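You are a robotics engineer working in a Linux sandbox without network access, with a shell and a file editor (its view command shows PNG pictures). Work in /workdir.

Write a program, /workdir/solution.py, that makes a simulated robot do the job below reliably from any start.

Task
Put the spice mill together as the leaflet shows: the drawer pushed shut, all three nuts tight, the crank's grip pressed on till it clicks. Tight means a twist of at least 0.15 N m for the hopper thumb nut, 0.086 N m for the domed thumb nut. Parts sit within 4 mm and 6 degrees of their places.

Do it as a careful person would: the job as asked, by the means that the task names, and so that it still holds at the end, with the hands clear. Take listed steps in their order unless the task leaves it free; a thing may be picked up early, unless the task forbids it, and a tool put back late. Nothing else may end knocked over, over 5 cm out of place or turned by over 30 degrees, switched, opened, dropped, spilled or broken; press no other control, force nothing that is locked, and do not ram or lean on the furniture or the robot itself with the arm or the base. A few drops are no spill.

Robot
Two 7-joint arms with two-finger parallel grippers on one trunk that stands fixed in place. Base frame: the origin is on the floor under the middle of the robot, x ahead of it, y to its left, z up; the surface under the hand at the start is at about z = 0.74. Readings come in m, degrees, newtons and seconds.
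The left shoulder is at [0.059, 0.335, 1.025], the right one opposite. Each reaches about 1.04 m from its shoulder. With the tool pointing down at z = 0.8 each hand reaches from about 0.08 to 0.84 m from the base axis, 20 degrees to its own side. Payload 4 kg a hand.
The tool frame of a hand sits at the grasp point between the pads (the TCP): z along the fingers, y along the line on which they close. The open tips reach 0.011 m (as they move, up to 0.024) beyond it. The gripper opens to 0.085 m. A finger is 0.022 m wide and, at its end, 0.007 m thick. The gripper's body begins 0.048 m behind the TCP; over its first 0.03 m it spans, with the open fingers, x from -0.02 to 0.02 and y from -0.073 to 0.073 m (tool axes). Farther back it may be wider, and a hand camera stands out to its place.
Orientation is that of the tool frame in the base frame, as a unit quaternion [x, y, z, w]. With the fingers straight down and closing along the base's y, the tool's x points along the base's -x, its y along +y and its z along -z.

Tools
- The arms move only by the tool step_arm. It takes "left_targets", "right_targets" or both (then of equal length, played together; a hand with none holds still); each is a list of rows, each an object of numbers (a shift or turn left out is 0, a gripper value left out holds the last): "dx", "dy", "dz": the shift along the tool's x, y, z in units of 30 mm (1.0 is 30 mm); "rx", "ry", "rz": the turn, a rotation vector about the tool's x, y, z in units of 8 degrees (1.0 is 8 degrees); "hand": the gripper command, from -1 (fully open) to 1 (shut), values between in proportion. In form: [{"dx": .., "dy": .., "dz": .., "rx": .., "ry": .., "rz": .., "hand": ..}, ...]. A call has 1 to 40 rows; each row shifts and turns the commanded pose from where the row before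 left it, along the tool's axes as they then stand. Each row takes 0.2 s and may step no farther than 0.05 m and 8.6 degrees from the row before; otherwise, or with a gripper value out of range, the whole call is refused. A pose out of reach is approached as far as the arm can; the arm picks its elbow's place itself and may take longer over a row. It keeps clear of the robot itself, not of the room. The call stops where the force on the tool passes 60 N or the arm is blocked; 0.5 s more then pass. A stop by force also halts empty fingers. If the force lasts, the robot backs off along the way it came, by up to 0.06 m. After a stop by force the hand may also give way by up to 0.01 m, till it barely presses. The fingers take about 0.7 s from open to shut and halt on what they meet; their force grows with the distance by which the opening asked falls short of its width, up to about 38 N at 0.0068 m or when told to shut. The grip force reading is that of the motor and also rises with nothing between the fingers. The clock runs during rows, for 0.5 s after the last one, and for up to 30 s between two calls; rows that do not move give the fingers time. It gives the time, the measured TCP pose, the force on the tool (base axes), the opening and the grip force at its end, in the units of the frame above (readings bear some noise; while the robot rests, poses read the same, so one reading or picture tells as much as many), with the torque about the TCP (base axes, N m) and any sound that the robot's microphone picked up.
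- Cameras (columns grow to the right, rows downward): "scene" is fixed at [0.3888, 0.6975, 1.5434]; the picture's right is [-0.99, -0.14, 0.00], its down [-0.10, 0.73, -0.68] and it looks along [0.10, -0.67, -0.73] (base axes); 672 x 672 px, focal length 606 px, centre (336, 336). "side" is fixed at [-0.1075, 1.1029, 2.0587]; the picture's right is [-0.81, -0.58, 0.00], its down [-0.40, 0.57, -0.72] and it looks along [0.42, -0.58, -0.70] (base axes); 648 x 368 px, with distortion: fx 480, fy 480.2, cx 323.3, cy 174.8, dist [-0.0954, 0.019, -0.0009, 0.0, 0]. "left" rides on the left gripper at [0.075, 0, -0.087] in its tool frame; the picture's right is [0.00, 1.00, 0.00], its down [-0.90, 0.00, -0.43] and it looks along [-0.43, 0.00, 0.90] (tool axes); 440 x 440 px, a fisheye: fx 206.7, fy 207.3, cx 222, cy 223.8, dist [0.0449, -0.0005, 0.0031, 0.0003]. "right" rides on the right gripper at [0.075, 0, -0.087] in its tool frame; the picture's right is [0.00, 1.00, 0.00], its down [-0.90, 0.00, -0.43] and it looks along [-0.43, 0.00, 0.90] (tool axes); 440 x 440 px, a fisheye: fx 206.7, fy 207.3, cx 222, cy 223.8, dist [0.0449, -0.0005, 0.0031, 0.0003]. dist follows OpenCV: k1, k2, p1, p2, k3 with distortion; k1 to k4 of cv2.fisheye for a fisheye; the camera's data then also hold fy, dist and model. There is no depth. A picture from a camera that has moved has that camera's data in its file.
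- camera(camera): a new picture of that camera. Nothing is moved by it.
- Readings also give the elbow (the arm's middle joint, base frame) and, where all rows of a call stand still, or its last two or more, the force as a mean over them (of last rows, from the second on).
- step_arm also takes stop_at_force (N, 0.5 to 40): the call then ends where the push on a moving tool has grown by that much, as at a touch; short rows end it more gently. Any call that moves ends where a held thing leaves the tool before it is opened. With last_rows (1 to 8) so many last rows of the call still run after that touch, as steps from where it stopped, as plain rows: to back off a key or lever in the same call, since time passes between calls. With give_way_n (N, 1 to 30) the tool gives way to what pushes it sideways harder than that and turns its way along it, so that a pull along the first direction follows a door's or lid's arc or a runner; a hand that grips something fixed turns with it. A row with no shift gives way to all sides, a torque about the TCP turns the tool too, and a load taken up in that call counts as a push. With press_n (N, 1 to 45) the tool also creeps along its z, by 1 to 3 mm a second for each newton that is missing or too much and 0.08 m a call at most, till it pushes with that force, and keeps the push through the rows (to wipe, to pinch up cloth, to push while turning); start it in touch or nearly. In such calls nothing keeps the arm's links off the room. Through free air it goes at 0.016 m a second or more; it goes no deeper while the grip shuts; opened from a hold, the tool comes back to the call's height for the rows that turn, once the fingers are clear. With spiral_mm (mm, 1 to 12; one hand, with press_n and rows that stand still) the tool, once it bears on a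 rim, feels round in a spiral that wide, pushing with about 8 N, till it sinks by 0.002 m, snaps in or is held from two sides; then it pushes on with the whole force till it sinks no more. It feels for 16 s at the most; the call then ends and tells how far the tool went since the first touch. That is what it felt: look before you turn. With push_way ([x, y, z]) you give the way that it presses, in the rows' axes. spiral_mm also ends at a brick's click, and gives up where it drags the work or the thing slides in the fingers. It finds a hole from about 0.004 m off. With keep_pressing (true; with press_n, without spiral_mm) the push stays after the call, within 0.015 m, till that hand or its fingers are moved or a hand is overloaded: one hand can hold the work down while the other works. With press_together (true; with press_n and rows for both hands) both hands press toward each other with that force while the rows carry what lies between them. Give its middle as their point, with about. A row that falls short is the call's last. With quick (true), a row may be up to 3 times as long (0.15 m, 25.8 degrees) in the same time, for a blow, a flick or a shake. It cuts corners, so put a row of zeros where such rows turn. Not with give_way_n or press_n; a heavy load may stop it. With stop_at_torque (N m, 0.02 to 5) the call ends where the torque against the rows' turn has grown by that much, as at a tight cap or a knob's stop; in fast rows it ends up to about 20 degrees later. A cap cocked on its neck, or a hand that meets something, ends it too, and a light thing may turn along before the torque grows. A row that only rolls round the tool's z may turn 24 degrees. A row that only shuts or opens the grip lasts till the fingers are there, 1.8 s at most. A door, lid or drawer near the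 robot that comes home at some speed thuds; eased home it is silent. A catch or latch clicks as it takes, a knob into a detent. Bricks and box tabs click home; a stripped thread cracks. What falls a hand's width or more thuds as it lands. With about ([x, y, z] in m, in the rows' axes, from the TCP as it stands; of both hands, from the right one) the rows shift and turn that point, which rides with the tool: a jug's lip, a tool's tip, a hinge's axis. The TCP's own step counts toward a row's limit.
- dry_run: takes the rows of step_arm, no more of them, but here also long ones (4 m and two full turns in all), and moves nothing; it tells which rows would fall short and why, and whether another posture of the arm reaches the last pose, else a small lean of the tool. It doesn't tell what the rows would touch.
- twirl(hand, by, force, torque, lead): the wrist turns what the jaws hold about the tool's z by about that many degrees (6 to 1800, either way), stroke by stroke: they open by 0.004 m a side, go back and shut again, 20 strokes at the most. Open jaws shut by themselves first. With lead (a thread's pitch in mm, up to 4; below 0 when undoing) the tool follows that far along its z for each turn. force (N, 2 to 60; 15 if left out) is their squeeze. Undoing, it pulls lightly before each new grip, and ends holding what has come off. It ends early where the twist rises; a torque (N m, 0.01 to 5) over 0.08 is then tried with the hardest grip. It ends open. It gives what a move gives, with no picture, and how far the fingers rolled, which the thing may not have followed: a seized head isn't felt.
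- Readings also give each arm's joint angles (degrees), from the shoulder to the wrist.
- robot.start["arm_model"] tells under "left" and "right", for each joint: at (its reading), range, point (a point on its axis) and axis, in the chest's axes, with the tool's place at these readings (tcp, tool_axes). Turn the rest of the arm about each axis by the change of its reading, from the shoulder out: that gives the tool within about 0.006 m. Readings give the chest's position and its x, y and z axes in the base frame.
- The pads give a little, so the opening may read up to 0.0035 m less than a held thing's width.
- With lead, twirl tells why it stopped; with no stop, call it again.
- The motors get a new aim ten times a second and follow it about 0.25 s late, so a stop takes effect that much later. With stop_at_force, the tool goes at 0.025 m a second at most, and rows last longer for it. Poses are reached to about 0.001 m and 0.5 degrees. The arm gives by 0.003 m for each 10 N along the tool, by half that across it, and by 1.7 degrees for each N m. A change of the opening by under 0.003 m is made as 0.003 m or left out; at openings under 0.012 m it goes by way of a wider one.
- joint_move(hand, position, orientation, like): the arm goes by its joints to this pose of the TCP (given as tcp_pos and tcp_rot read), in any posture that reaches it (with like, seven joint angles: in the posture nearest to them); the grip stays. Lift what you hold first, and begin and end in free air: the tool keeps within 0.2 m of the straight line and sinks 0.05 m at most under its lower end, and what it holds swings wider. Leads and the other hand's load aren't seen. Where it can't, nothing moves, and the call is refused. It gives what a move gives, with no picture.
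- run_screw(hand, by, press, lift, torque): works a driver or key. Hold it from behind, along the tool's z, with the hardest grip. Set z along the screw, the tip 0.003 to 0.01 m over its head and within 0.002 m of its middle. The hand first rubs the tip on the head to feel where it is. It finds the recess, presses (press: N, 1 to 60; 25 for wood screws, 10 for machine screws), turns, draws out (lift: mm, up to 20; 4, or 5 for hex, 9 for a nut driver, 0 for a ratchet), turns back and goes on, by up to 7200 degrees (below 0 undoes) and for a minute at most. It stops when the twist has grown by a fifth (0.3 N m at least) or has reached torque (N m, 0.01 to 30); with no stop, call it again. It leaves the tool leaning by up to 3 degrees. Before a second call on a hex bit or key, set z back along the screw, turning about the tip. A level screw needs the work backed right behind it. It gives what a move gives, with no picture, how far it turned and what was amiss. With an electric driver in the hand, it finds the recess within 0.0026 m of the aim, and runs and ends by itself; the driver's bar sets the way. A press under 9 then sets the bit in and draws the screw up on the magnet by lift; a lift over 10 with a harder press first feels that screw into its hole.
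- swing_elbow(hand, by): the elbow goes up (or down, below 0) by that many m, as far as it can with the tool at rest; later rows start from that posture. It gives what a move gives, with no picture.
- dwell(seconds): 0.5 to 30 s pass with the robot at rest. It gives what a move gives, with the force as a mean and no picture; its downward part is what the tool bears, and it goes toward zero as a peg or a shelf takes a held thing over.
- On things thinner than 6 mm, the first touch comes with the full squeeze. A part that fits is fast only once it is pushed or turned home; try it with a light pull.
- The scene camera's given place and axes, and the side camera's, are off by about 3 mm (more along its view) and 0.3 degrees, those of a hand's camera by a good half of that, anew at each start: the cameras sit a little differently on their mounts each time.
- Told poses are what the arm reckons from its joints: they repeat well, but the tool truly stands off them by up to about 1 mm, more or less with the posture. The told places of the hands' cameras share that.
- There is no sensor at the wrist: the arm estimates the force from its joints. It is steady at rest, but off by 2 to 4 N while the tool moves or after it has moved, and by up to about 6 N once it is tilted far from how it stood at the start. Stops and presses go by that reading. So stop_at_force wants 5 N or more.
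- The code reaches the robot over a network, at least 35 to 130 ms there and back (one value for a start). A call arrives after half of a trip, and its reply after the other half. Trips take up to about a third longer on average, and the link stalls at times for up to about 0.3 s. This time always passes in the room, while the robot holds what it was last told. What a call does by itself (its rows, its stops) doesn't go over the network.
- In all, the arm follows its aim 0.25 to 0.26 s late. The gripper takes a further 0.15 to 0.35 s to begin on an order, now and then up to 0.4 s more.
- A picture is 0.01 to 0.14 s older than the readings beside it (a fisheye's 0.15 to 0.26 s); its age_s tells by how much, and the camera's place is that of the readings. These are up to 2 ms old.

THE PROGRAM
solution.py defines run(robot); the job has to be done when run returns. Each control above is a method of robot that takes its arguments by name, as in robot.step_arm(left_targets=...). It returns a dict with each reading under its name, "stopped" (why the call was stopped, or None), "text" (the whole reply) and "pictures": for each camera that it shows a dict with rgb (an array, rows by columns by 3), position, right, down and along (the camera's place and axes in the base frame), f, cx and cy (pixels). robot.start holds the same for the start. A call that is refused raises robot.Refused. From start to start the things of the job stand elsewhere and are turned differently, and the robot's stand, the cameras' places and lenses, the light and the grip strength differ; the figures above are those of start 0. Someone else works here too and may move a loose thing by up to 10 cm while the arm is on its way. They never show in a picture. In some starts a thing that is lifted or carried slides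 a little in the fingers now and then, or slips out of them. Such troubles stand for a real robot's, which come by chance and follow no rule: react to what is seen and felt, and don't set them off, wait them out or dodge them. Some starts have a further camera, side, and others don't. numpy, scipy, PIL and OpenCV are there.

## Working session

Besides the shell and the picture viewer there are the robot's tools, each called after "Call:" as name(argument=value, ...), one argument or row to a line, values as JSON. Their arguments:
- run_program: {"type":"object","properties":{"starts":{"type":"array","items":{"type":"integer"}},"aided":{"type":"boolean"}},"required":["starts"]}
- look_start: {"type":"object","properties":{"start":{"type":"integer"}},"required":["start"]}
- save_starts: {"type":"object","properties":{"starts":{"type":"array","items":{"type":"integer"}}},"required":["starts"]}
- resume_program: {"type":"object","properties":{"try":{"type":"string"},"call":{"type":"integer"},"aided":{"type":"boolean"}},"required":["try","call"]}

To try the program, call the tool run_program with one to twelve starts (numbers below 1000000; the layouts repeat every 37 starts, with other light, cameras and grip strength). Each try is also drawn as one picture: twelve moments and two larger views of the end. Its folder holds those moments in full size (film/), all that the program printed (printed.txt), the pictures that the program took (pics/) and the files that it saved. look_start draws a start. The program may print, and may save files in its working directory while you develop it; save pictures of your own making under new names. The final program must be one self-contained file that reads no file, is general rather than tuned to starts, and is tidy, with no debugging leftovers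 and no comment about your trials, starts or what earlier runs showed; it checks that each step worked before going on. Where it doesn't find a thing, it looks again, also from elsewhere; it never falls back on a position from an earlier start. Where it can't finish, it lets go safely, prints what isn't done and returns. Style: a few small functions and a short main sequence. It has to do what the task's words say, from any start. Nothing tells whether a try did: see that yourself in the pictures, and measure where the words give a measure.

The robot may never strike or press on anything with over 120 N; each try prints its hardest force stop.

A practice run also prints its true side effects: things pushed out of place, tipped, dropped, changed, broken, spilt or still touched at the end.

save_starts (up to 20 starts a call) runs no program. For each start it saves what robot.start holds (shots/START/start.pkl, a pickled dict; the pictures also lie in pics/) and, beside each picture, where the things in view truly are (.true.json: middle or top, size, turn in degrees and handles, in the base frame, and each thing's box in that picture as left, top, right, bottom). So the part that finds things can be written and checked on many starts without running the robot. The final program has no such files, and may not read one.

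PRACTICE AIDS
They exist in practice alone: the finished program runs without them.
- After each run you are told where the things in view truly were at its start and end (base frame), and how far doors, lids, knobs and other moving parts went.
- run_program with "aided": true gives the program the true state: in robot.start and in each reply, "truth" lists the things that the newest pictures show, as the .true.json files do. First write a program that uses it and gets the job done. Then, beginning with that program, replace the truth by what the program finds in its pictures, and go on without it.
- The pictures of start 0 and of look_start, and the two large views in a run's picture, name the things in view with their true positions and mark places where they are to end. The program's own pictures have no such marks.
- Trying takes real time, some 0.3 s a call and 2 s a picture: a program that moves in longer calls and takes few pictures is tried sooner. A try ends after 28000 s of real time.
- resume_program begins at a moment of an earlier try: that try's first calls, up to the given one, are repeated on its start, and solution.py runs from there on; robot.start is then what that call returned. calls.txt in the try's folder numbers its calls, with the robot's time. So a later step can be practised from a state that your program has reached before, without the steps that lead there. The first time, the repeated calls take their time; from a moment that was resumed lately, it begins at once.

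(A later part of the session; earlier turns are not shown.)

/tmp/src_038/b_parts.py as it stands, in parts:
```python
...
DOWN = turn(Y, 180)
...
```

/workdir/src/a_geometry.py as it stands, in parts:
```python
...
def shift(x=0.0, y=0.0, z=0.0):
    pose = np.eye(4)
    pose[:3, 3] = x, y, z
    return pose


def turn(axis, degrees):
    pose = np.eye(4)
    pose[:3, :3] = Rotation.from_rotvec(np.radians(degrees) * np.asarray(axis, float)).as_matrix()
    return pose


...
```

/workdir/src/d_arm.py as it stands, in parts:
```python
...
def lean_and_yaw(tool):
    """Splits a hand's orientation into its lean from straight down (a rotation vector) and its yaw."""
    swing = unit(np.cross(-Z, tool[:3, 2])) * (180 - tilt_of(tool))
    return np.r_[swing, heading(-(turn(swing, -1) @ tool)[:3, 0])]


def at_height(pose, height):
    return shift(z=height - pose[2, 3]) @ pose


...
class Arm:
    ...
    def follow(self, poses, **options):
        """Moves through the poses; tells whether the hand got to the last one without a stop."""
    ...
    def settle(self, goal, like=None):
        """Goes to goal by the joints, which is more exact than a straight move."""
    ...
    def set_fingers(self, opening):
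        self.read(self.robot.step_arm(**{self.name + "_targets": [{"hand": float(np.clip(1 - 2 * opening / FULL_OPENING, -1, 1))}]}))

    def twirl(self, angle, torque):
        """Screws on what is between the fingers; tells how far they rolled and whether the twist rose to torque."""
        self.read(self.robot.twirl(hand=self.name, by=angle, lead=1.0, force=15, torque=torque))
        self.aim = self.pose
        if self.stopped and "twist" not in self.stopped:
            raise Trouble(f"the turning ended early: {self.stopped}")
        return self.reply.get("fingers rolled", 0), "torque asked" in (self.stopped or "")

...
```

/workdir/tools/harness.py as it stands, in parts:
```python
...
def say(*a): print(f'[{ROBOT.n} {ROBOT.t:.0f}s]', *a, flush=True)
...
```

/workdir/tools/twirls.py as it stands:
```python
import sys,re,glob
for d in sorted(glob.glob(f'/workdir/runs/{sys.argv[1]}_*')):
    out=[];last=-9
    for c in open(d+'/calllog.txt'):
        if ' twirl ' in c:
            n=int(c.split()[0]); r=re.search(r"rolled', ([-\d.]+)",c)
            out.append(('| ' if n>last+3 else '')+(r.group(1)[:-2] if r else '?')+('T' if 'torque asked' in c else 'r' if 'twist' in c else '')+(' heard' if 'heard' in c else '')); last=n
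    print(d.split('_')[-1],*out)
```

```bash
cd /workdir; grep -n -A22 "def ease_on" /tmp/src_038/i_steps.py; ls -t exp | head -12; for r in 035 036 037 039 040 041 042 043; do d=$(ls -d runs/${r}_*); echo "== $d"; grep -vE "confirm|in hand|checkpoint" $d/log.txt | cut -c1-140 | tail -22; done
```

```text
122:def ease_on(arm, nut):
123-    """A stroke with a back-turn after each step, which keeps the spindle's square in the middle of its play in the crank."""
124-    arm.roll([(-90 - arm.side * arm.joints[6]) / 12] * 12)
125-    arm.set_fingers(nut.width - 3)
126-    arm.roll([22, 23, 0, -15, 0] * 7)
127-    arm.set_fingers(nut.width + 10)
128-    nut.turned += 210
129-
130-
131-def tighten(arm, nut, torque, gently=False):
132-    """Runs a nut down its thread till it takes the torque, and checks that it is down and turns no more."""
133-    _, nut.pose = easiest(arm, nut, nut.alike(nut.pose), nut.holds[0])
134-    come_down(arm, nut, nut.holds[0])
135-    arm.set_fingers(nut.width - 3)
136-    arm.follow([arm.aim @ turn(Z, 6 * k) for k in range(6)], press_n=4)
137-    for _ in range(12):
138-        if gently and 1650 < nut.turned < 2100:
139-            ease_on(arm, nut)
140-            continue
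141-        rolled, tight = arm.twirl(580, torque)
142-        nut.turned += rolled
143-        nut.seat = shift(z=-min(THREAD, nut.turned / 360)) @ nut.seats[0]
144-        nut.pose = arm.bench.case.pose @ nut.seat
off6.py
off5.py
off4.py
off3.py
off2.py
full.py
play.py
torq.py
ins.py
click.py
upto.py
old
== runs/035_start35
[745 1566s] press 37.4 [[41.0], [47.0], [84.0]] 0.43 25.4 915.2
[747 1568s] press 33.4 [[41.0], [47.0], [79.0]] 0.46 25.2 915.7
[749 1569s] press 29.5 [[41.0], [47.0], [76.0]] 0.33 24.5 915.7
[751 1571s] press 25.5 [[41.0], [47.0], [73.0]] 0.5 25.5 915.9
[753 1573s] press 21.4 [[41.0], [46.0], [72.0]] 0.39 25.3 916.0
[755 1575s] press 17.6 [[41.0], [46.0], [72.0]] 0.38 25.8 916.3
[757 1576s] press 13.6 [[41.0], [46.0], [72.0]] 0.37 23.7 916.1
[759 1578s] press 9.5 [[41.0], [46.0], [72.0]] 0.31 23.8 916.3
[761 1580s] press 4.9 [[41.0], [46.0], [72.0]] 0.3 24.7 916.2
[763 1582s] press 1.3 [[41.0], [46.0], [72.0]] 0.33 26.7 916.3
[765 1584s] press -2.7 [[41.0], [46.0], [72.0]] 0.5 25.8 916.3
[767 1585s] press -6.3 [[40.0], [46.0], [72.0]] 0.71 25.6 916.3
[769 1587s] press -10.1 [[40.0], [45.0], [71.0]] 0.62 25.3 916.4
[771 1589s] press -14.5 [[40.0], [45.0], [71.0]] 0.53 25.2 916.2
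[773 1591s] press -18.9 [[40.0], [46.0], [70.0]] 0.26 25.1 916.0
[775 1592s] press -23.0 [[40.0], [46.0], [66.0]] 0.26 23.2 915.9
[777 1594s] press -26.9 [[40.0], [46.0], [62.0]] 0.32 24.5 915.8
[779 1596s] press -30.9 [[40.0], [46.0], [58.0]] 0.33 26.1 915.9
[781 1598s] press -35.0 [[40.0], [45.0], [55.0]] 0.44 24.2 915.7
[783 1600s] press -39.0 [[40.0], [46.0], [55.0]] 0.28 26.2 914.9
[786 1603s] [[40.0], [46.0], [56.0]]
[786 1603s] END
== runs/036_start35
[678 1619s] press 170.5 [[41.0], [46.0], [100.0]] 0.46 19.4 916.5
[680 1620s] press 170.4 [[41.0], [46.0], [100.0]] 0.5 19.5 916.5
[682 1621s] press 170.2 [[41.0], [46.0], [100.0]] 0.49 19.6 916.5
[684 1623s] press 170.2 [[41.0], [46.0], [100.0]] 0.37 19.0 916.4
[686 1624s] press 169.9 [[41.0], [46.0], [100.0]] 0.42 19.0 916.4
[688 1625s] press 169.7 [[41.0], [46.0], [100.0]] 0.32 19.1 916.4
[690 1627s] press 169.6 [[40.0], [46.0], [100.0]] 0.28 18.8 916.5
[692 1628s] press 169.6 [[40.0], [45.0], [99.0]] 0.23 19.7 916.7
[694 1630s] press 169.1 [[40.0], [45.0], [99.0]] 0.29 18.5 916.5
[696 1631s] press 169.0 [[40.0], [45.0], [99.0]] 0.23 18.4 916.5
[698 1632s] press 169.0 [[39.0], [45.0], [99.0]] 0.21 18.5 916.5
[700 1634s] press 168.9 [[39.0], [44.0], [98.0]] 0.2 19.1 916.3
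[702 1635s] press 168.6 [[38.0], [43.0], [97.0]] 0.24 18.8 916.3
[704 1636s] press 168.6 [[38.0], [43.0], [97.0]] 0.21 18.4 916.4
[706 1638s] press 168.0 [[37.0], [42.0], [96.0]] 0.23 19.0 916.5
[708 1639s] press 168.0 [[37.0], [42.0], [96.0]] 0.23 18.4 916.5
[710 1640s] press 168.1 [[37.0], [42.0], [96.0]] 0.26 17.8 916.5
[712 1642s] press 167.9 [[36.0], [41.0], [95.0]] 0.25 18.1 916.6
[714 1643s] press 167.6 [[36.0], [41.0], [95.0]] 0.32 17.8 916.6
[716 1645s] press 167.6 [[36.0], [41.0], [95.0]] 0.29 19.6 916.5
[719 1649s] [[37.0], [42.0], [123.0]]
[719 1649s] END
== runs/037_start35
[595 1475s] twirl -460 None 147.2 [[50.0], [49.0], [129.0]] 0.05 2.4 921.7 88.2 None
[597 1484s] twirl 100 None 47.3 [[46.0], [48.0], [29.0]] 0.13 4.8 921.7 2.8 None
[601 1488s] grip 48.3 [[46.0], [48.0], [30.0]] 0.05 4.6 918.7 3.3 None
[603 1489s] back 6 54.5 [[48.0], [49.0], [36.0]] 0.02 3.1 918.6 8.7 None
[605 1490s] back 18 66.4 [[49.0], [48.0], [47.0]] 0.07 3.9 918.6 18.8 None
[607 1492s] back 58 106.4 [[51.0], [49.0], [87.0]] 0.17 3.6 918.5 53.6 None
[611 1497s] grip 148.2 [[50.0], [49.0], [87.0]] 0.16 3.3 918.7 90.0 None
[614 1502s] press 88.4 [[49.0], [47.0], [27.0]] 0.16 12.6 918.2 38.1 None
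[616 1504s] press 28.6 [[47.0], [47.0], [-33.0]] 0.2 14.9 917.9 -13.8 None
[618 1507s] press -31.5 [[45.0], [47.0], [-93.0]] 0.01 11.3 918.0 -65.8 None
[622 1515s] grip 147.5 [[49.0], [51.0], [-90.0]] -0.18 2.1 913.0 89.5 None
[625 1520s] press 89.3 [[40.0], [39.0], [-115.0]] 0.67 8.6 910.7 39.2 None
[627 1522s] press 30.7 [[39.0], [37.0], [-133.0]] 1.11 11.4 908.1 -11.9 None
[629 1525s] press -9.9 [[59.0], [60.0], [-128.0]] 0.11 3.3 903.2 -46.0 stopped in row 4 (right hand): the held thing left the tool; the comm
[631 1527s] twirl 300 the jaws are shut, and hold nothing -10.0 [[59.0], [60.0], [-128.0]] 0.09 3.1 902.9 -46.1 the jaws are shut, and hold 
[634 1531s] end -10.1 [[59.0], [60.0], [-128.0]] 0.01 1.2 953.2 -46.3 None
[634 1531s] END
== runs/039_start77
[560 1495s] Y back 2130 off -6 sp 160.0 cr 76.0 nut 56.0 tilt 0 z [0.57, 0.024, 0.903] hand -146.6 T [0.08, -0.17, -0.15] 
[562 1497s] Y fwd 2175 off -6 sp 158.0 cr 74.0 nut 11.0 tilt 1 z [0.571, 0.024, 0.903] hand 168.5 T [0.15, -0.28, 0.05] 
[564 1498s] Y back 2160 off -6 sp 160.0 cr 76.0 nut 18.0 tilt 1 z [0.571, 0.024, 0.902] hand -177.1 T [0.02, -0.19, -0.17] 
[566 1500s] Y fwd 2205 off -6 sp 157.0 cr 73.0 nut -25.0 tilt 1 z [0.57, 0.024, 0.902] hand 138.4 T [-0.08, -0.19, 0.16] 
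[568 1501s] Y back 2190 off -6 sp 160.0 cr 76.0 nut -13.0 tilt 1 z [0.57, 0.023, 0.902] hand 153.0 T [0.1, -0.22, -0.25] 
[570 1502s] Y fwd 2235 off -6 sp 157.0 cr 73.0 nut -32.0 tilt 1 z [0.569, 0.025, 0.903] hand 108.0 T [0.32, -0.12, -0.05] 
[572 1504s] Y back 2220 off -6 sp 159.0 cr 75.0 nut -30.0 tilt 1 z [0.569, 0.025, 0.902] hand 123.0 T [-0.05, 0.05, -0.09] 
[574 1505s] Y fwd 2265 off -6 sp 157.0 cr 73.0 nut -34.0 tilt 1 z [0.569, 0.025, 0.902] hand 78.4 T [0.05, 0.0, -0.04] 
[576 1506s] Y back 2250 off -6 sp 160.0 cr 76.0 nut -31.0 tilt 1 z [0.57, 0.025, 0.902] hand 93.0 T [0.15, 0.04, -0.12] 
[579 1508s] Y open off -6 sp 159.0 cr 75.0 nut -31.0 tilt 0 z [0.57, 0.025, 0.902] hand 93.0 T [0.04, -0.12, 0.04] 
[582 1521s] Y final (2.0, True) off -6 sp 159.0 cr 75.0 nut -42.0 tilt 0 z [0.569, 0.025, 0.902] hand 84.2 T [0.21, -0.03, 0.05] 
[585 1534s] Y final (2.0, True) off -6 sp 158.0 cr 74.0 nut -50.0 tilt 0 z [0.57, 0.025, 0.902] hand 77.5 T [0.31, -0.11, -0.07] 
[587 1536s] Y regrip off -6 sp 158.0 cr 74.0 nut -50.0 tilt 0 z [0.569, 0.025, 0.902] hand 77.5 T [0.33, -0.1, -0.07] 
[589 1537s] Y undo off -6 sp 160.0 cr 76.0 nut -48.0 tilt 0 z [0.57, 0.025, 0.902] hand 79.9 T [0.09, -0.09, -0.28] 
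[591 1538s] Y undo off -6 sp 160.0 cr 76.0 nut -48.0 tilt 0 z [0.57, 0.025, 0.902] hand 82.3 T [-0.02, 0.0, -0.25] 
[593 1539s] Y undo off -6 sp 160.0 cr 76.0 nut -47.0 tilt 0 z [0.57, 0.025, 0.902] hand 84.7 T [0.1, -0.07, -0.29] 
[595 1540s] Y undo off -6 sp 160.0 cr 76.0 nut -46.0 tilt 0 z [0.57, 0.025, 0.902] hand 87.1 T [-0.1, -0.04, -0.12] 
[597 1541s] Y undo off -6 sp 160.0 cr 76.0 nut -44.0 tilt 0 z [0.57, 0.025, 0.902] hand 89.4 T [-0.04, 0.04, -0.23] 
[599 1542s] Y undo off -6 sp 160.0 cr 76.0 nut -41.0 tilt 0 z [0.57, 0.026, 0.902] hand 92.3 T [-0.12, -0.12, -0.3] 
[602 1545s] Y open off -6 sp 159.0 cr 75.0 nut -42.0 tilt 0 z [0.569, 0.025, 0.902] hand 92.5 T [-0.13, -0.17, 0.01] 
[605 1558s] Y again (2.0, True) off -6 sp 159.0 cr 75.0 nut -51.0 tilt 0 z [0.57, 0.025, 0.902] hand 85.5 T [0.2, -0.14, 0.03] 
[613 1578s] END
== runs/040_start77
[550 1476s] Y fwd 2080 off -6 sp 156.0 cr 72.0 nut 109.0 tilt 1 z [0.568, 0.022, 0.903] hand -97.2 T [-0.06, 0.09, -0.15] 
[552 1481s] Y slow back off -4 sp 160.0 cr 74.0 nut 129.0 tilt 1 z [0.568, 0.022, 0.903] hand -76.9 T [0.17, -0.06, -0.03] 
[554 1482s] Y fast fwd off -6 sp 156.0 cr 72.0 nut 109.0 tilt 1 z [0.568, 0.022, 0.903] hand -96.8 T [-0.03, -0.19, -0.01] 
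[556 1486s] Y slow back off -3 sp 161.0 cr 74.0 nut 129.0 tilt 1 z [0.568, 0.022, 0.903] hand -77.0 T [0.3, -0.09, 0.04] 
[558 1488s] Y fast fwd off -6 sp 156.0 cr 72.0 nut 109.0 tilt 1 z [0.568, 0.022, 0.903] hand -96.8 T [0.17, -0.01, -0.05] 
[560 1492s] Y slow back off -4 sp 160.0 cr 74.0 nut 129.0 tilt 1 z [0.568, 0.022, 0.903] hand -77.0 T [0.14, -0.01, -0.14] 
[562 1494s] Y fast fwd off -6 sp 156.0 cr 72.0 nut 109.0 tilt 1 z [0.568, 0.022, 0.903] hand -97.0 T [-0.17, 0.06, -0.08] 
[564 1495s] Y fwd 2120 off -6 sp 156.0 cr 72.0 nut 69.0 tilt 1 z [0.568, 0.021, 0.903] hand -136.9 T [0.15, -0.05, -0.09] 
[566 1504s] Y slow back off -4 sp 160.0 cr 74.0 nut 89.0 tilt 1 z [0.568, 0.022, 0.903] hand -117.3 T [-0.02, 0.18, -0.06] 
[568 1505s] Y fast fwd off -6 sp 156.0 cr 72.0 nut 69.0 tilt 1 z [0.568, 0.021, 0.903] hand -136.8 T [-0.02, -0.01, -0.11] 
[570 1514s] Y slow back off -4 sp 160.0 cr 74.0 nut 89.0 tilt 1 z [0.568, 0.022, 0.903] hand -117.1 T [0.08, -0.09, 0.0] 
[572 1515s] Y fast fwd off -6 sp 156.0 cr 72.0 nut 69.0 tilt 1 z [0.568, 0.022, 0.903] hand -136.9 T [0.08, 0.12, -0.03] 
[574 1524s] Y slow back off -2 sp 162.0 cr 74.0 nut 89.0 tilt 1 z [0.569, 0.022, 0.903] hand -117.2 T [0.04, -0.06, -0.13] 
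[576 1525s] Y fast fwd off -6 sp 156.0 cr 72.0 nut 69.0 tilt 1 z [0.569, 0.022, 0.903] hand -136.8 T [0.14, 0.02, -0.05] 
[578 1526s] Y fwd 2143 off -6 sp 156.0 cr 72.0 nut 46.0 tilt 1 z [0.569, 0.021, 0.903] hand -159.9 T [-0.03, 0.13, -0.03] 
[580 1528s] Y fwd 2166 off -6 sp 156.0 cr 72.0 nut 23.0 tilt 1 z [0.568, 0.021, 0.903] hand 177.3 T [-0.06, -0.03, 0.02] 
[582 1529s] Y fwd 2189 off -6 sp 156.0 cr 72.0 nut 1.0 tilt 1 z [0.569, 0.021, 0.903] hand 154.3 T [-0.02, -0.06, -0.01] 
[584 1530s] Y fwd 2212 off -6 sp 155.0 cr 71.0 nut -3.0 tilt 1 z [0.567, 0.022, 0.902] hand 131.3 T [0.15, -0.29, -0.06] 
[587 1533s] Y open off -6 sp 155.0 cr 71.0 nut -3.0 tilt 0 z [0.567, 0.022, 0.902] hand 130.8 T [0.14, 0.02, -0.02] 
[590 1545s] Y final (2.0, True) off -6 sp 157.0 cr 73.0 nut -17.0 tilt 0 z [0.568, 0.022, 0.902] hand 118.2 T [0.16, 0.02, 0.09] 
[593 1558s] Y final (2.0, True) off -6 sp 157.0 cr 73.0 nut -30.0 tilt 0 z [0.568, 0.023, 0.902] hand 108.0 T [0.16, 0.0, -0.04] 
[601 1576s] END
== runs/041_start77
[481 0s] pick domed nut right [ 564.  -371.6  740. ] yaw -165.0 tilt 0.0
[503 1247s] sink domed nut 0.5
[503 1247s] leave domed nut at [-0.8  0.2  0.5] yaw 0.0 tilt 0.3
[506 1250s] left domed nut credit 0.64 err [ 0.2 -0.1  0.2] tilt 0 yaw 45.0
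[511 1257s] reseat crank [  1.4   0.8 128. ] yaw 151.7 tilt 0.0 support 0.53 311 err [-0.8  0.2  2.8] tilt 4 dyaw 1.2
[511 1257s] OFFSET 0 tilts 0 4
[535 1342s] Y twirl 580 off 0 sp 162.0 cr 72.0 nut 159.0 tilt 4 z [0.568, 0.022, 0.907] hand -179.1 T [0.05, -0.13, 0.04] 
[538 1389s] Y twirl 1160 off 0 sp 161.0 cr 71.0 nut -59.0 tilt 4 z [0.567, 0.022, 0.905] hand 140.8 T [0.21, -0.01, 0.05] 
[541 1435s] Y twirl 1640 off 0 sp 162.0 cr 72.0 nut -176.0 tilt 4 z [0.568, 0.022, 0.904] hand -159.9 T [0.01, -0.15, -0.01] 
[546 1445s] Y pressed 1850 off 0 sp 163.0 cr 73.0 nut 137.0 tilt 4 z [0.569, 0.022, 0.904] hand -100.2 T [0.2, 0.03, -0.05] stopped in row 1
[548 1446s] Y relieved off 0 sp 163.0 cr 73.0 nut 137.0 tilt 5 z [0.568, 0.022, 0.904] hand -100.2 T [0.22, 0.02, 0.0] 
[550 1447s] Y open off 0 sp 163.0 cr 73.0 nut 137.0 tilt 5 z [0.568, 0.022, 0.904] hand -100.2 T [0.21, 0.04, 0.0] 
[555 1460s] Y pressed 2060 off -1 sp 161.0 cr 72.0 nut -72.0 tilt 2 z [0.569, 0.022, 0.903] hand 102.3 T [0.05, -0.16, 0.02] 
[557 1461s] Y relieved off -2 sp 161.0 cr 73.0 nut -72.0 tilt 2 z [0.568, 0.021, 0.903] hand 102.3 T [0.18, -0.07, 0.02] 
[559 1462s] Y open off -2 sp 161.0 cr 73.0 nut -72.0 tilt 3 z [0.567, 0.022, 0.903] hand 102.2 T [0.1, -0.01, -0.03] 
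[564 1477s] Y pressed 2270 off -5 sp 158.0 cr 73.0 nut 76.0 tilt 1 z [0.569, 0.023, 0.903] hand 86.8 T [0.14, 0.12, 0.03] 
[566 1478s] Y relieved off -5 sp 158.0 cr 73.0 nut 76.0 tilt 0 z [0.568, 0.021, 0.903] hand 86.8 T [-0.15, -0.19, 0.01] 
[568 1479s] Y open off -4 sp 158.0 cr 72.0 nut 76.0 tilt 0 z [0.567, 0.022, 0.903] hand 86.8 T [-0.22, -0.19, 0.01] 
[571 1505s] Y final (69.0, True) off -5 sp 159.0 cr 74.0 nut -20.0 tilt 0 z [0.568, 0.021, 0.902] hand -127.8 T [-0.16, -0.03, 0.07] 
[574 1518s] Y final (2.0, True) off -5 sp 159.0 cr 74.0 nut -33.0 tilt 0 z [0.569, 0.022, 0.902] hand -138.1 T [-0.05, 0.11, 0.03] 
[581 1530s] END
== runs/042_start77
[503 1246s] sink domed nut 0.6
[503 1246s] leave domed nut at [-1.3 -0.5  0.6] yaw 0.1 tilt 0.4 to -162
[506 1249s] left domed nut credit 0.64 err [ 0.1 -1.  -0.8] tilt 0 yaw 45.0
[511 1256s] reseat crank [  1.2   0.8 128. ] yaw 151.6 tilt 0.0 support 0.51 311 err [-0.8  0.1  2.8] tilt 4 dyaw 1.1
[511 1256s] OFFSET 0 tilts 0 4
[539 1434s] Y before off 0 sp 161.0 cr 71.0 nut 86.0 tilt 5 z [0.567, 0.023, 0.904] hand 100.6 T [-0.02, -0.03, -0.08] 
[547 1447s] Y bear 1791 off 0 sp 161.0 cr 71.0 nut 32.0 tilt 4 z [0.567, 0.022, 0.903] hand -113.3 T [0.28, 0.15, -0.05] 
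[549 1448s] Y before off 0 sp 161.0 cr 71.0 nut 32.0 tilt 4 z [0.567, 0.022, 0.903] hand -113.3 T [0.29, 0.01, -0.04] 
[557 1459s] Y bear 1814 off 0 sp 161.0 cr 71.0 nut 17.0 tilt 4 z [0.567, 0.023, 0.903] hand -57.2 T [0.12, -0.02, -0.03] 
[559 1460s] Y before off 0 sp 161.0 cr 71.0 nut 17.0 tilt 4 z [0.567, 0.023, 0.903] hand -57.4 T [0.28, 0.12, 0.04] 
[567 1471s] Y bear 1840 off 1 sp 161.0 cr 70.0 nut -12.0 tilt 3 z [0.568, 0.023, 0.903] hand -57.2 T [-0.22, 0.02, 0.0] 
[569 1472s] Y before off 1 sp 161.0 cr 70.0 nut -12.0 tilt 3 z [0.568, 0.023, 0.903] hand -57.2 T [-0.06, -0.06, -0.12] 
[577 1483s] Y bear 1864 off 1 sp 161.0 cr 70.0 nut -43.0 tilt 3 z [0.568, 0.023, 0.903] hand -58.2 T [0.12, 0.22, -0.06] 
[582 1530s] TIGHT domed nut 2180.6031260792006
[589 1540s] Y end off -6 sp 154.0 cr 70.0 nut -39.0 tilt 0 z [0.569, 0.023, 0.902] hand -120.2 T [-0.04, 0.19, -0.1] 
[595 1554s] Y nudge off -6 sp 154.0 cr 70.0 nut -39.0 tilt 0 z [0.569, 0.023, 0.902] hand 73.1 T [-0.2, -0.16, -0.08] 
[598 1556s] Y nudge off -6 sp 154.0 cr 70.0 nut -39.0 tilt 0 z [0.569, 0.023, 0.902] hand 73.1 T [0.09, -0.31, -0.06] 
[601 1558s] Y nudge off -7 sp 152.0 cr 69.0 nut -41.0 tilt 0 z [0.568, 0.023, 0.902] hand 73.1 T [-0.13, -0.35, 0.0] 
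[604 1560s] Y nudge off -6 sp 151.0 cr 67.0 nut -43.0 tilt 0 z [0.568, 0.023, 0.902] hand 73.1 T [0.17, -0.35, 0.03] 
[607 1562s] Y nudge off -6 sp 149.0 cr 65.0 nut -44.0 tilt 0 z [0.568, 0.023, 0.902] hand 73.1 T [-0.14, -0.32, 0.03] 
[610 1563s] Y nudge off -7 sp 147.0 cr 64.0 nut -46.0 tilt 0 z [0.568, 0.023, 0.902] hand 73.2 T [-0.16, -0.26, 0.05] 
[610 1563s] END
== runs/043_start77
[547 1450s] Y pressed 1899 z 918.4 off -1 sp 161.0 cr 72.0 nut -70.0 tilt 2 z [0.569, 0.022, 0.903] hand 127.1 T [0.02, 0.0, -0.04] 
[550 1452s] Y open off -1 sp 161.0 cr 72.0 nut -69.0 tilt 3 z [0.568, 0.022, 0.903] hand 127.1 T [-0.07, 0.04, -0.1] 
[556 1464s] Y pressed 1979 z 918.3 off -2 sp 160.0 cr 72.0 nut -151.0 tilt 3 z [0.569, 0.023, 0.903] hand -138.5 T [0.14, -0.01, 0.05] 
[558 1467s] Y pressed 2059 z 917.8 off -3 sp 159.0 cr 72.0 nut 128.0 tilt 1 z [0.569, 0.023, 0.903] hand 141.5 T [0.0, -0.01, -0.02] 
[561 1471s] Y open off -3 sp 159.0 cr 72.0 nut 128.0 tilt 1 z [0.568, 0.022, 0.903] hand 141.5 T [-0.13, 0.01, -0.02] 
[567 1480s] Y pressed 2089 z 919.1 off -4 sp 158.0 cr 72.0 nut 98.0 tilt 1 z [0.569, 0.023, 0.903] hand -82.5 T [0.1, 0.09, -0.02] 
[569 1482s] Y pressed 2119 z 918.9 off -4 sp 158.0 cr 72.0 nut 68.0 tilt 1 z [0.569, 0.023, 0.903] hand -112.6 T [0.19, -0.04, -0.05] 
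[571 1484s] Y pressed 2139 z 918.8 off -4 sp 158.0 cr 72.0 nut 48.0 tilt 1 z [0.569, 0.023, 0.903] hand -132.5 T [-0.22, -0.02, -0.12] 
[574 1486s] Y open off -4 sp 158.0 cr 72.0 nut 48.0 tilt 0 z [0.568, 0.022, 0.903] hand -132.4 T [0.31, 0.14, -0.04] 
[580 1494s] Y pressed 2159 z 917.0 off -4 sp 157.0 cr 71.0 nut 35.0 tilt 0 z [0.568, 0.023, 0.902] hand -67.4 T [-0.07, 0.15, 0.1] 
[582 1496s] Y pressed 2178 z 916.8 off -4 sp 157.0 cr 71.0 nut 16.0 tilt 0 z [0.569, 0.023, 0.902] hand -87.2 T [0.03, -0.12, 0.03] 
[584 1498s] Y pressed 2198 z 916.5 off -4 sp 157.0 cr 71.0 nut -3.0 tilt 1 z [0.569, 0.023, 0.902] hand -107.1 T [0.01, -0.25, 0.01] 
[587 1501s] Y open off -4 sp 158.0 cr 72.0 nut -3.0 tilt 2 z [0.569, 0.025, 0.903] hand -107.2 T [0.03, -0.02, 0.06] 
[590 1514s] Y final (2.0, True) off -5 sp 158.0 cr 73.0 nut -17.0 tilt 0 z [0.568, 0.023, 0.902] hand -120.3 T [0.18, 0.05, -0.07] 
[593 1527s] Y final (2.0, True) off -4 sp 159.0 cr 73.0 nut -28.0 tilt 0 z [0.568, 0.022, 0.902] hand -130.7 T [0.26, -0.02, 0.16] 
[606 1552s] Y nudge off -5 sp 156.0 cr 71.0 nut -31.0 tilt 0 z [0.568, 0.022, 0.902] hand 72.8 T [-0.11, -0.26, 0.02] 
[609 1554s] Y nudge off -5 sp 155.0 cr 70.0 nut -32.0 tilt 0 z [0.568, 0.023, 0.902] hand 72.8 T [-0.12, -0.37, 0.03] 
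[612 1556s] Y nudge off -5 sp 153.0 cr 68.0 nut -34.0 tilt 0 z [0.568, 0.023, 0.902] hand 72.8 T [-0.12, -0.48, 0.07] 
[615 1558s] Y nudge off -4 sp 152.0 cr 66.0 nut -35.0 tilt 0 z [0.568, 0.023, 0.902] hand 72.8 T [-0.33, -0.34, 0.04] 
[618 1560s] Y nudge off -4 sp 151.0 cr 65.0 nut -36.0 tilt 1 z [0.569, 0.023, 0.903] hand 72.8 T [-0.2, -0.24, 0.06] 
[621 1562s] Y nudge off -4 sp 150.0 cr 64.0 nut -37.0 tilt 1 z [0.569, 0.023, 0.903] hand 72.8 T [-0.01, -0.41, 0.1] 
[621 1562s] END
```

```bash
cd /workdir; for r in $(ls runs | cut -c1-3 | uniq | head -34); do python3 tools/twirls.py $r 2>/dev/null | grep '|' | sed "s/^/$r /; s/580 580 580/~/g" | cut -c1-130; done | tail -50; cat exp/off6.py; cat b
```

```text
012 start27 | ? ?
013 start27 | ? ? ? ? ?
014 start27 | ?T ?T
016 start27 | ?T ? | ?
017 start27 | ?
020 start27 | ? ? ?
021 start27 | ?T ?
028 start1 | 720 720 687T 2T | 720 720 682T 2T | 720 720 720 38T 12T 2T
028 start2 | 720 720 688T 2T | 720 720 682T 2T | 720 720 720 38T 2T
028 start27 | 720 720 684T 31T | 720 720 720 2T 2T | 720 720 720 38T 12T 3T
028 start3 | 720 720 693T 2T | 720 720 687T 2T | 720 720 720 38T 2T
028 start30 | 720 720 687T 1T | 720 720 687T 1T | 720 720 720 38T 3T
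028 start35 | 720 720 687T 1T | 720 720 681T 1T | 720 720 720 37T 2T
028 start4 | 720 720 640 71T 2T
028 start5 | 720 720 683T 1T | 720 720 700T 1T | 720 720 720 38T 2T
031 start35 | 0T 0T -2T -2T -2T -40 | 1T 1T 2T 60 60 60 0T -12T -40 -40
034 start35 | -360 | 100 100 100 37T 2T
036 start35 | -400 300 | -440 300
def yaws(arm, tag):
    ROBOT.camera(camera='scene'); y = {t['name']: t for t in truth_list()}
    g = lambda k: y[k]['yaw'] if k in y else np.nan
    say('Y', tag, 'off %.0f' % wrap(g('mill spindle') - g('mill crank'), 90), 'sp', g('mill spindle'), 'cr', g('mill crank'), 'nut', g('domed thumb nut'),
        'tilt', y.get('mill crank', {}).get('tilt'), 'z', y.get('domed thumb nut', {}).get('centre'), 'hand %.1f' % lean_and_yaw(arm.pose)[3], 'T', arm.reply[arm.name + '_wrist_torque'], arm.stopped or '')
def tighten(arm, nut, torque, on_spindle=False):
    _, nut.pose = easiest(arm, nut, nut.alike(nut.pose), nut.holds[0])
    come_down(arm, nut, nut.holds[0]); start = arm.aim
    def centre():
        arm.settle(shift(*start[:3, 3] - min(THREAD, nut.turned / 360) * Z) @ turn(Z, lean_and_yaw(arm.pose)[3]) @ DOWN)
    arm.set_fingers(nut.width - 3)
    arm.follow([arm.aim @ turn(Z, 6 * k) for k in range(6)], press_n=4)
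    for by in (580, 580, 580):
        nut.turned += arm.twirl(by, torque)[0]; centre(); yaws(arm, 'twirl %d' % nut.turned)
    for k in range(4):
        arm.roll([(-80 - arm.side * arm.joints[6]) / 12] * 12); centre()
        arm.set_fingers(0)
        arm.follow([arm.aim] * 6, press_n=20)
        for by in [(160,), (80, 80), (30, 30, 20), (20, 20, 20)][k]:
            t0 = arm.pose
            arm.follow([arm.aim] * 2 + [arm.aim @ turn(Z, a) for a in range(10, by + 1, 10)], press_n=20, stop_at_torque=0.3)
            nut.turned += rotvec(inv(t0) @ arm.pose)[2]
            yaws(arm, 'pressed %d z %.1f' % (nut.turned, arm.pose[2, 3]))
        centre()
        arm.set_fingers(nut.width + 10); yaws(arm, 'open')
    for k in range(2):
        r = arm.twirl(580, torque); centre(); yaws(arm, 'final %s' % (r,))
    arm.rise(50, 10)
def main(bench, left):
    fit_dome(bench)
    arm = bench.arms[0]; crank = bench.things['crank']
    for k in range(6):
        take_turn(arm, 0); end = crank.pose @ shift(CRANK_PIN, 30 - 2.3 * k, -2); tool = shift(*end[:3, 3] + tip_reach(0) * Z) @ turn(Z, heading(crank.pose[:3, 0])) @ DOWN
        if k == 0: arm.go(tool)
        arm.line(shift(*-11 * crank.pose[:3, 1]) @ tool, 2); yaws(arm, 'nudge')
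#!/bin/bash
cd /workdir; python3 tools/build.py exp/$1.py $2
```

```bash
cd /workdir; sed -n 305,318p runs/044_start112/calls.txt | cut -c1-250; cat runs/044_start112/printed.txt | cut -c1-200 | tail; for s in 044_start115 044_start118 044_start128 044_start111 038_start100 038_start77 028_start1; do echo == $s; grep -E " twirl " runs/$s/calllog.txt | sed -n '4,6p;9,10p' | sed "s/twirl {'hand': //; s/'lead': 1.0, 'force': 15, //; s/the twist at the wrist rose to the torque asked for/T/" | cut -c1-220; done
```

```text
305 562.2 s joint_move
306 563.3 s step_arm
307 565.0 s step_arm
308 611.4 s twirl
309 612.1 s joint_move
310 657.9 s twirl
311 658.6 s joint_move
312 703.5 s twirl
313 704.2 s joint_move
314 753.5 s twirl
315 754.2 s joint_move
316 816.1 s twirl
317 816.9 s joint_move
318 829.5 s twirl
== 044_start115
381 825.5 'right', 'by': 580, 'torque': 0.2} p=[617.6 -56.6 854.5] w=32.9 F=[-0.4, -0.7, -1.9] T=[0.34, -0.16, -0.07] j=[23 52 -7 60  6 68 -1] T [('fingers rolled', 389.0), ('strokes', 5)]
383 888.0 'right', 'by': 580, 'torque': 0.2} p=[617.1 -57.3 854.2] w=32.9 F=[0.3, -1.4, 0.8] T=[0.16, 0.06, -0.04] j=[ 30  52   9  61  -8  68 -60] T [('fingers rolled', 402.0), ('strokes', 8)]
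385 901.6 'right', 'by': 580, 'torque': 0.2} p=[617.8 -57.2 855. ] w=32.9 F=[0.2, -0.8, -0.3] T=[0.26, -0.05, -0.04] j=[ 33  52  16  61 -13  69 -87] T [('fingers rolled', 22.0), ('strokes', 2)]
427 1020.9 'right', 'by': 580, 'torque': 0.2} p=[511.8  56.8 858.6] w=32.5 F=[-0.4, -1.7, -0.2] T=[0.31, -0.15, -0.09] j=[ 37  48  -8  68   6  64 -12]  [('fingers rolled', 580.0), ('strokes', 5)]
429 1067.4 'right', 'by': 580, 'torque': 0.2} p=[511.3  57.4 857. ] w=32.5 F=[0.3, -0.9, 0.1] T=[0.27, -0.02, -0.08] j=[ 41  48   2  68  -2  64 -47]  [('fingers rolled', 580.0), ('strokes', 5)]
== 044_start118
345 765.8 'right', 'by': 580, 'torque': 0.2} p=[631.7 -77.7 854.3] w=33.6 F=[1.0, 1.3, -0.3] T=[-0.19, 0.24, -0.02] j=[ 24  53   0  59   0  69 -24] T [('fingers rolled', 405.0), ('strokes', 5)]
347 802.2 'right', 'by': 580, 'torque': 0.2} p=[631.8 -79.  855.4] w=33.3 F=[2.0, 0.8, 1.0] T=[-0.25, 0.39, -0.11] j=[ 25  52   3  59  -2  69 -34] T [('fingers rolled', 150.0), ('strokes', 5)]
349 815.8 'right', 'by': 580, 'torque': 0.2} p=[632.  -78.2 855.7] w=33.6 F=[-0.1, 0.5, -0.1] T=[-0.17, -0.02, -0.13] j=[ 27  52   8  59  -7  69 -53] T [('fingers rolled', 22.0), ('strokes', 2)]
355 884.8 'right', 'by': 580, 'torque': 0.2} p=[631.  -77.9 854.7] w=32.9 F=[2.6, -0.2, 0.3] T=[-0.05, 0.43, -0.05] j=[ 27  53   8  59  -7  69 -56] T [('fingers rolled', 59.0), ('strokes', 2)]
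357 897.1 'right', 'by': 580, 'torque': 0.2} p=[632.3 -78.2 855.1] w=32.9 F=[1.5, -0.5, -0.9] T=[-0.16, 0.24, -0.11] j=[ 27  52   9  60  -8  68 -58] T [('fingers rolled', 2.0), ('strokes', 2)]
== 044_start128
333 722.2 'right', 'by': 580, 'torque': 0.2} p=[466.9 134.7 855.1] w=32.8 F=[-1.2, 2.5, 1.4] T=[-0.46, -0.17, 0.22] j=[ 53  51   9  62  -8  68 -80] T [('fingers rolled', 396.0), ('strokes', 5)]
335 738.6 'right', 'by': 580, 'torque': 0.2} p=[466.8 134.8 855.1] w=32.8 F=[-0.8, 0.7, 2.7] T=[-0.07, -0.18, 0.17] j=[ 53  51   9  63  -8  67 -80] T [('fingers rolled', 59.0), ('strokes', 2)]
337 750.9 'right', 'by': 580, 'torque': 0.2} p=[468.  134.5 855.3] w=32.8 F=[-0.9, 0.4, 1.7] T=[-0.14, -0.16, 0.22] j=[ 53  51  10  62  -9  67 -84] T [('fingers rolled', 2.0), ('strokes', 2)]
379 948.5 'right', 'by': 580, 'torque': 0.2} p=[601.   54.5 855.4] w=32.8 F=[0.8, 1.5, 0.8] T=[-0.38, 0.24, 0.31] j=[34 59 -4 46  4 76 -8]  [('fingers rolled', 580.0), ('strokes', 5)]
381 989.7 'right', 'by': 580, 'torque': 0.2} p=[601.2  54.3 854.9] w=32.8 F=[-1.1, 2.3, 2.4] T=[-0.44, -0.12, -0.06] j=[34 59 -5 45  5 76 -4] T [('fingers rolled', 405.0), ('strokes', 5)]
== 044_start111
566 1137.6 'left', 'by': 580, 'torque': 0.2} p=[475.1 112.9 854.6] w=33.7 F=[-0.7, 1.8, -0.8] T=[-0.25, -0.3, 0.04] j=[  1  42 -43  97  34  56 107] T [('fingers rolled', 402.0), ('strokes', 4)]
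568 1149.6 'left', 'by': 580, 'torque': 0.2} p=[475.2 112.4 855.4] w=32.9 F=[-1.1, 1.0, -0.1] T=[-0.05, -0.22, 0.11] j=[  1  42 -44  97  34  56 111] T [('fingers rolled', 1.0), ('strokes', 2)]
606 1242.2 'left', 'by': 580, 'torque': 0.2} p=[630.3 130.3 858.9] w=32.6 F=[0.7, 1.5, 0.1] T=[-0.28, -0.14, 0.12] j=[ 12  51 -16  65  14  66  50]  [('fingers rolled', 580.0), ('strokes', 5)]
612 1383.0 'left', 'by': 580, 'torque': 0.2} p=[629.9 130.5 853.9] w=32.6 F=[-1.4, 0.4, 1.3] T=[-0.11, -0.36, -0.01] j=[17 50 -4 65  3 65 10] T [('fingers rolled', 401.0), ('strokes', 5)]
614 1394.9 'left', 'by': 580, 'torque': 0.2} p=[630.4 130.7 855.3] w=32.9 F=[-0.5, -0.4, -0.3] T=[0.05, -0.22, -0.07] j=[17 50 -5 66  4 65 13] T [('fingers rolled', 2.0), ('strokes', 2)]
== 038_start100
395 899.8 'left', 'by': 580, 'torque': 0.2} p=[545.9  57.  852.5] w=32.8 F=[2.6, 0.3, -0.6] T=[-0.1, 0.2, -0.11] j=[28 44 -3 79  4 57 -5] T [('fingers rolled', 419.0), ('strokes', 5)]
396 911.3 'left', 'by': 580, 'torque': 0.2} p=[545.8  57.1 852.4] w=32.8 F=[1.2, 0.5, -1.1] T=[-0.29, 0.24, 0.02] j=[28 44 -4 79  4 57 -3] T [('fingers rolled', 2.0), ('strokes', 2)]
433 1005.5 'left', 'by': 580, 'torque': 0.2} p=[475.  195.7 857.5] w=32.5 F=[1.8, 0.1, -1.1] T=[-0.19, 0.14, -0.01] j=[ -3  34 -31 103  23  49  79]  [('fingers rolled', 580.0), ('strokes', 5)]
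436 1146.3 'left', 'by': 580, 'torque': 0.2} p=[474.4 195.9 853.5] w=32.5 F=[1.4, -1.2, -1.2] T=[0.12, 0.01, -0.01] j=[  5  33 -20 103  17  47  42] T [('fingers rolled', 403.0), ('strokes', 5)]
437 1157.9 'left', 'by': 580, 'torque': 0.2} p=[474.4 196.  853.6] w=32.8 F=[1.6, -0.9, -1.2] T=[-0.02, 0.34, -0.15] j=[  4  33 -21 103  18  47  45] T [('fingers rolled', 2.0), ('strokes', 2)]
== 038_start77
370 843.7 'left', 'by': 580, 'torque': 0.2} p=[632.9 -21.2 855.3] w=32.5 F=[0.2, 0.0, -0.2] T=[-0.05, -0.16, 0.0] j=[30 60 -4 43  4 76 14] T [('fingers rolled', 393.0), ('strokes', 5)]
371 855.4 'left', 'by': 580, 'torque': 0.2} p=[632.9 -21.1 855.4] w=32.5 F=[-0.3, -1.1, 0.4] T=[0.07, -0.13, 0.06] j=[30 60 -4 43  4 76 15] T [('fingers rolled', 1.0), ('strokes', 2)]
435 999.8 'right', 'by': 580, 'torque': 0.2} p=[503.2  63.5 859.3] w=32.5 F=[0.7, -1.6, 1.5] T=[0.24, -0.08, 0.01] j=[  51   48   19   70  -16   64 -104]  [('fingers rolled', 580.0), ('strokes', 5)]
438 1142.1 'right', 'by': 580, 'torque': 0.2} p=[502.1  65.2 855.4] w=32.5 F=[1.3, -0.2, 1.2] T=[0.14, 0.16, 0.1] j=[ 36  48 -10  70   8  61  -5] T [('fingers rolled', 389.0), ('strokes', 5)]
439 1153.6 'right', 'by': 580, 'torque': 0.2} p=[502.2  65.3 855.5] w=32.5 F=[0.3, -0.3, 1.8] T=[0.05, 0.03, -0.06] j=[ 36  48 -10  71   7  61  -7] T [('fingers rolled', 1.0), ('strokes', 2)]
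== 028_start1
299 626.8 'left', 'by': 120, 'torque': 0.2} p=[554.6  64.1 851.4] w=32.9 F=[-0.6, 1.4, -0.1] T=[-0.08, -0.17, 0.02] j=[ 20  46 -15  76  13  61  38] T [('fingers rolled', 2.0), ('strokes', 2)]
336 719.4 'left', 'by': 720, 'torque': 0.2} p=[443.4 176.3 857.4] w=32.9 F=[-1.7, 0.3, -0.8] T=[0.07, -0.54, -0.09] j=[-18  46 -64 108  49  59 174]  [('fingers rolled', 720.0), ('strokes', 5)]
337 777.7 'left', 'by': 720, 'torque': 0.2} p=[443.1 176.4 855.6] w=32.9 F=[0.5, 1.3, -0.2] T=[-0.04, -0.23, -0.15] j=[-19  47 -66 108  50  60 174]  [('fingers rolled', 720.0), ('strokes', 5)]
576 1216.0 'right', 'by': 720, 'torque': 0.15} p=[497.8 121.  919.4] w=35.7 F=[2.2, -0.9, -0.3] T=[0.39, 0.28, 0.0] j=[ 42  50  -9  53   7  78 -21]  [('fingers rolled', 720.0), ('strokes', 6)]
577 1274.5 'right', 'by': 720, 'torque': 0.15} p=[497.8 120.1 918.3] w=36.0 F=[1.4, 0.8, -0.7] T=[0.0, -0.06, 0.0] j=[ 43  50  -7  54   5  77 -20]  [('fingers rolled', 720.0), ('strokes', 6)]
```

```bash
cd /workdir; cat > exp/torq2.py <<'EOF'
def main(bench, left):
    arm = bench.arms[1]; arm.aim = arm.pose; start = arm.pose
    for z in (855, 852, 850, 855):
        arm.settle(at_height(shift(*start[:3, 3]), z) @ turn(Z, lean_and_yaw(start)[3]) @ DOWN)
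        arm.set_fingers(0); arm.follow([arm.aim] * 3)
        say('grip', z, arm.opening, arm.reply['right_gripper_force'])
        arm.set_fingers(32)
        for torque in (0.15, 0.17, 0.2, 0.23):
            arm.settle(at_height(shift(*start[:3, 3]), z) @ turn(Z, lean_and_yaw(start)[3]) @ DOWN)
            r = arm.twirl(50, torque); say(z, torque, r, arm.reply.get('strokes'), arm.reply['text'][:300].replace('\n', ' | ') if z == 855 and torque in (0.15, 0.23) else '')
EOF
./b torq2 runs/044_start112/ck_07.pkl; cat tools/build.py
```

```text
2002 lines
"""usage: build.py [tail.py] [ckpt.pkl]  -> writes solution.py"""
import sys,glob,base64
src=''.join(open(f).read() for f in sorted(glob.glob('/workdir/src/?_*.py')))
if len(sys.argv)>1:
    src+=open('/workdir/tools/harness.py').read()
    src+='\nCKPT=%r\n'%(base64.b64encode(open(sys.argv[2],'rb').read()) if len(sys.argv)>2 else None)
    src+=open(sys.argv[1]).read()
open('/workdir/solution.py','w').write(src); compile(src,'s','exec'); print(len(src.splitlines()),'lines')
```

Call:
resume_program(
  try="044_start112",
  call=315,
  aided=true,
)

```text
start 112: the program ran to its end; ended at 977 s after 48 calls; force stops 0; side effects: none; picture: runs/045_start112/film.png
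truly, at the start (base frame, m): mill case middle [0.56, 0.149, 0.794], turned -90.0 degrees; mill drawer middle [0.481, 0.351, 0.774], turned 67.0 degrees; grinding ring middle [0.699, 0.374, 0.756], turned -16.0 degrees; mill spindle middle [0.431, 0.21, 0.795], turned -176.0 degrees; hopper middle [0.59, -0.055, 0.779], turned -99.0 degrees; mill crank middle [0.447, -0.018, 0.77], turned -90.0 degrees; hopper thumb nut middle [0.744, 0.114, 0.748], turned 89.0 degrees; hopper thumb nut middle [0.486, 0.003, 0.76], turned -37.0 degrees; domed thumb nut middle [0.49, -0.094, 0.762], turned -168.0 degrees; crank grip middle [0.442, -0.228, 0.753], turned -140.0 degrees; grey work board middle [0.525, 0.149, 0.75], turned -90.0 degrees
truly, at the end (base frame, m): mill case middle [0.525, 0.129, 0.794], turned 148.0 degrees; mill drawer middle [0.532, 0.142, 0.782], turned 148.0 degrees; grinding ring middle [0.526, 0.129, 0.826], turned -92.0 degrees; mill spindle middle [0.525, 0.129, 0.861], turned -163.0 degrees; hopper middle [0.524, 0.129, 0.845], turned -167.0 degrees; mill crank middle [0.447, -0.018, 0.77], turned -90.0 degrees; hopper thumb nut middle [0.744, 0.114, 0.748], turned 89.0 degrees; hopper thumb nut middle [0.448, 0.112, 0.831], turned -36.0 degrees; domed thumb nut middle [0.49, -0.094, 0.762], turned -168.0 degrees; crank grip middle [0.442, -0.228, 0.753], turned -140.0 degrees; grey work board middle [0.525, 0.149, 0.75], turned -90.0 degrees; leaflet middle [0.903, 0.062, 0.873], turned -94.0 degrees
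```

```bash
cd /workdir; cat runs/045_start112/log.txt | cut -c1-420
```

```text
[275 759s] grip 855 21.6 22.7
[278 772s] 855 0.15 (1.0, True) 2 time: 772.1 | left_tcp_pos: [0.3297, 0.42, 1.0396] | left_tcp_rot: [0.867, -0.499, 0.003, 0.0] | left_ft_force: [0.8, -0.9, 0.9] | left_mean force: [0.86, -0.93, 0.91] | left_wrist_torque: [0.09, 0.39, -0.06] | left_grip_width: 0.0196 | left_gripper_force: 0.1 | left_joint angles: [-38.0, -1.8, -18.3, 109.5, -0.8, 
[280 785s] 855 0.17 (0.0, True) 2 
[282 799s] 855 0.2 (26.0, True) 2 
[284 815s] 855 0.23 (50.0, False) 2 time: 814.7 | left_tcp_pos: [0.3296, 0.42, 1.0396] | left_tcp_rot: [0.867, -0.499, 0.003, 0.0] | left_ft_force: [0.4, -2.1, 0.6] | left_mean force: [0.46, -1.92, 0.64] | left_wrist_torque: [0.3, 0.3, -0.03] | left_grip_width: 0.0196 | left_gripper_force: 0.0 | left_joint angles: [-38.0, -1.8, -18.3, 109.5, -0.8, 72
[287 820s] grip 852 21.2 22.3
[290 833s] 852 0.15 (1.0, True) 2 
[292 846s] 852 0.17 (1.0, True) 2 
[294 858s] 852 0.2 (1.0, True) 2 
[296 870s] 852 0.23 (1.0, True) 2 
[299 873s] grip 850 21.2 22.6
[302 886s] 850 0.15 (2.0, True) 2 
[304 898s] 850 0.17 (2.0, True) 2 
[306 914s] 850 0.2 (50.0, False) 2 
[308 923s] 850 0.23 (50.0, False) 1 
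[311 927s] grip 855 21.2 22.5
[314 941s] 855 0.15 (2.0, True) 2 time: 940.7 | left_tcp_pos: [0.3296, 0.42, 1.0396] | left_tcp_rot: [0.867, -0.499, 0.003, 0.0] | left_ft_force: [-1.1, -2.7, -0.7] | left_mean force: [-1.06, -2.66, -0.74] | left_wrist_torque: [0.33, 0.05, 0.04] | left_grip_width: 0.0196 | left_gripper_force: 0.0 | left_joint angles: [-38.0, -1.8, -18.3, 109.5, -0.
[316 953s] 855 0.17 (1.0, True) 2 
[318 965s] 855 0.2 (2.0, True) 2 
[320 977s] 855 0.23 (2.0, True) 2 time: 977.4 | left_tcp_pos: [0.3296, 0.42, 1.0396] | left_tcp_rot: [0.867, -0.499, 0.003, 0.0] | left_ft_force: [-0.9, -2.7, -0.7] | left_mean force: [-0.92, -2.72, -0.67] | left_wrist_torque: [0.34, 0.08, 0.04] | left_grip_width: 0.0196 | left_gripper_force: 0.1 | left_joint angles: [-38.0, -1.8, -18.3, 109.5, -0.
[320 977s] END
```

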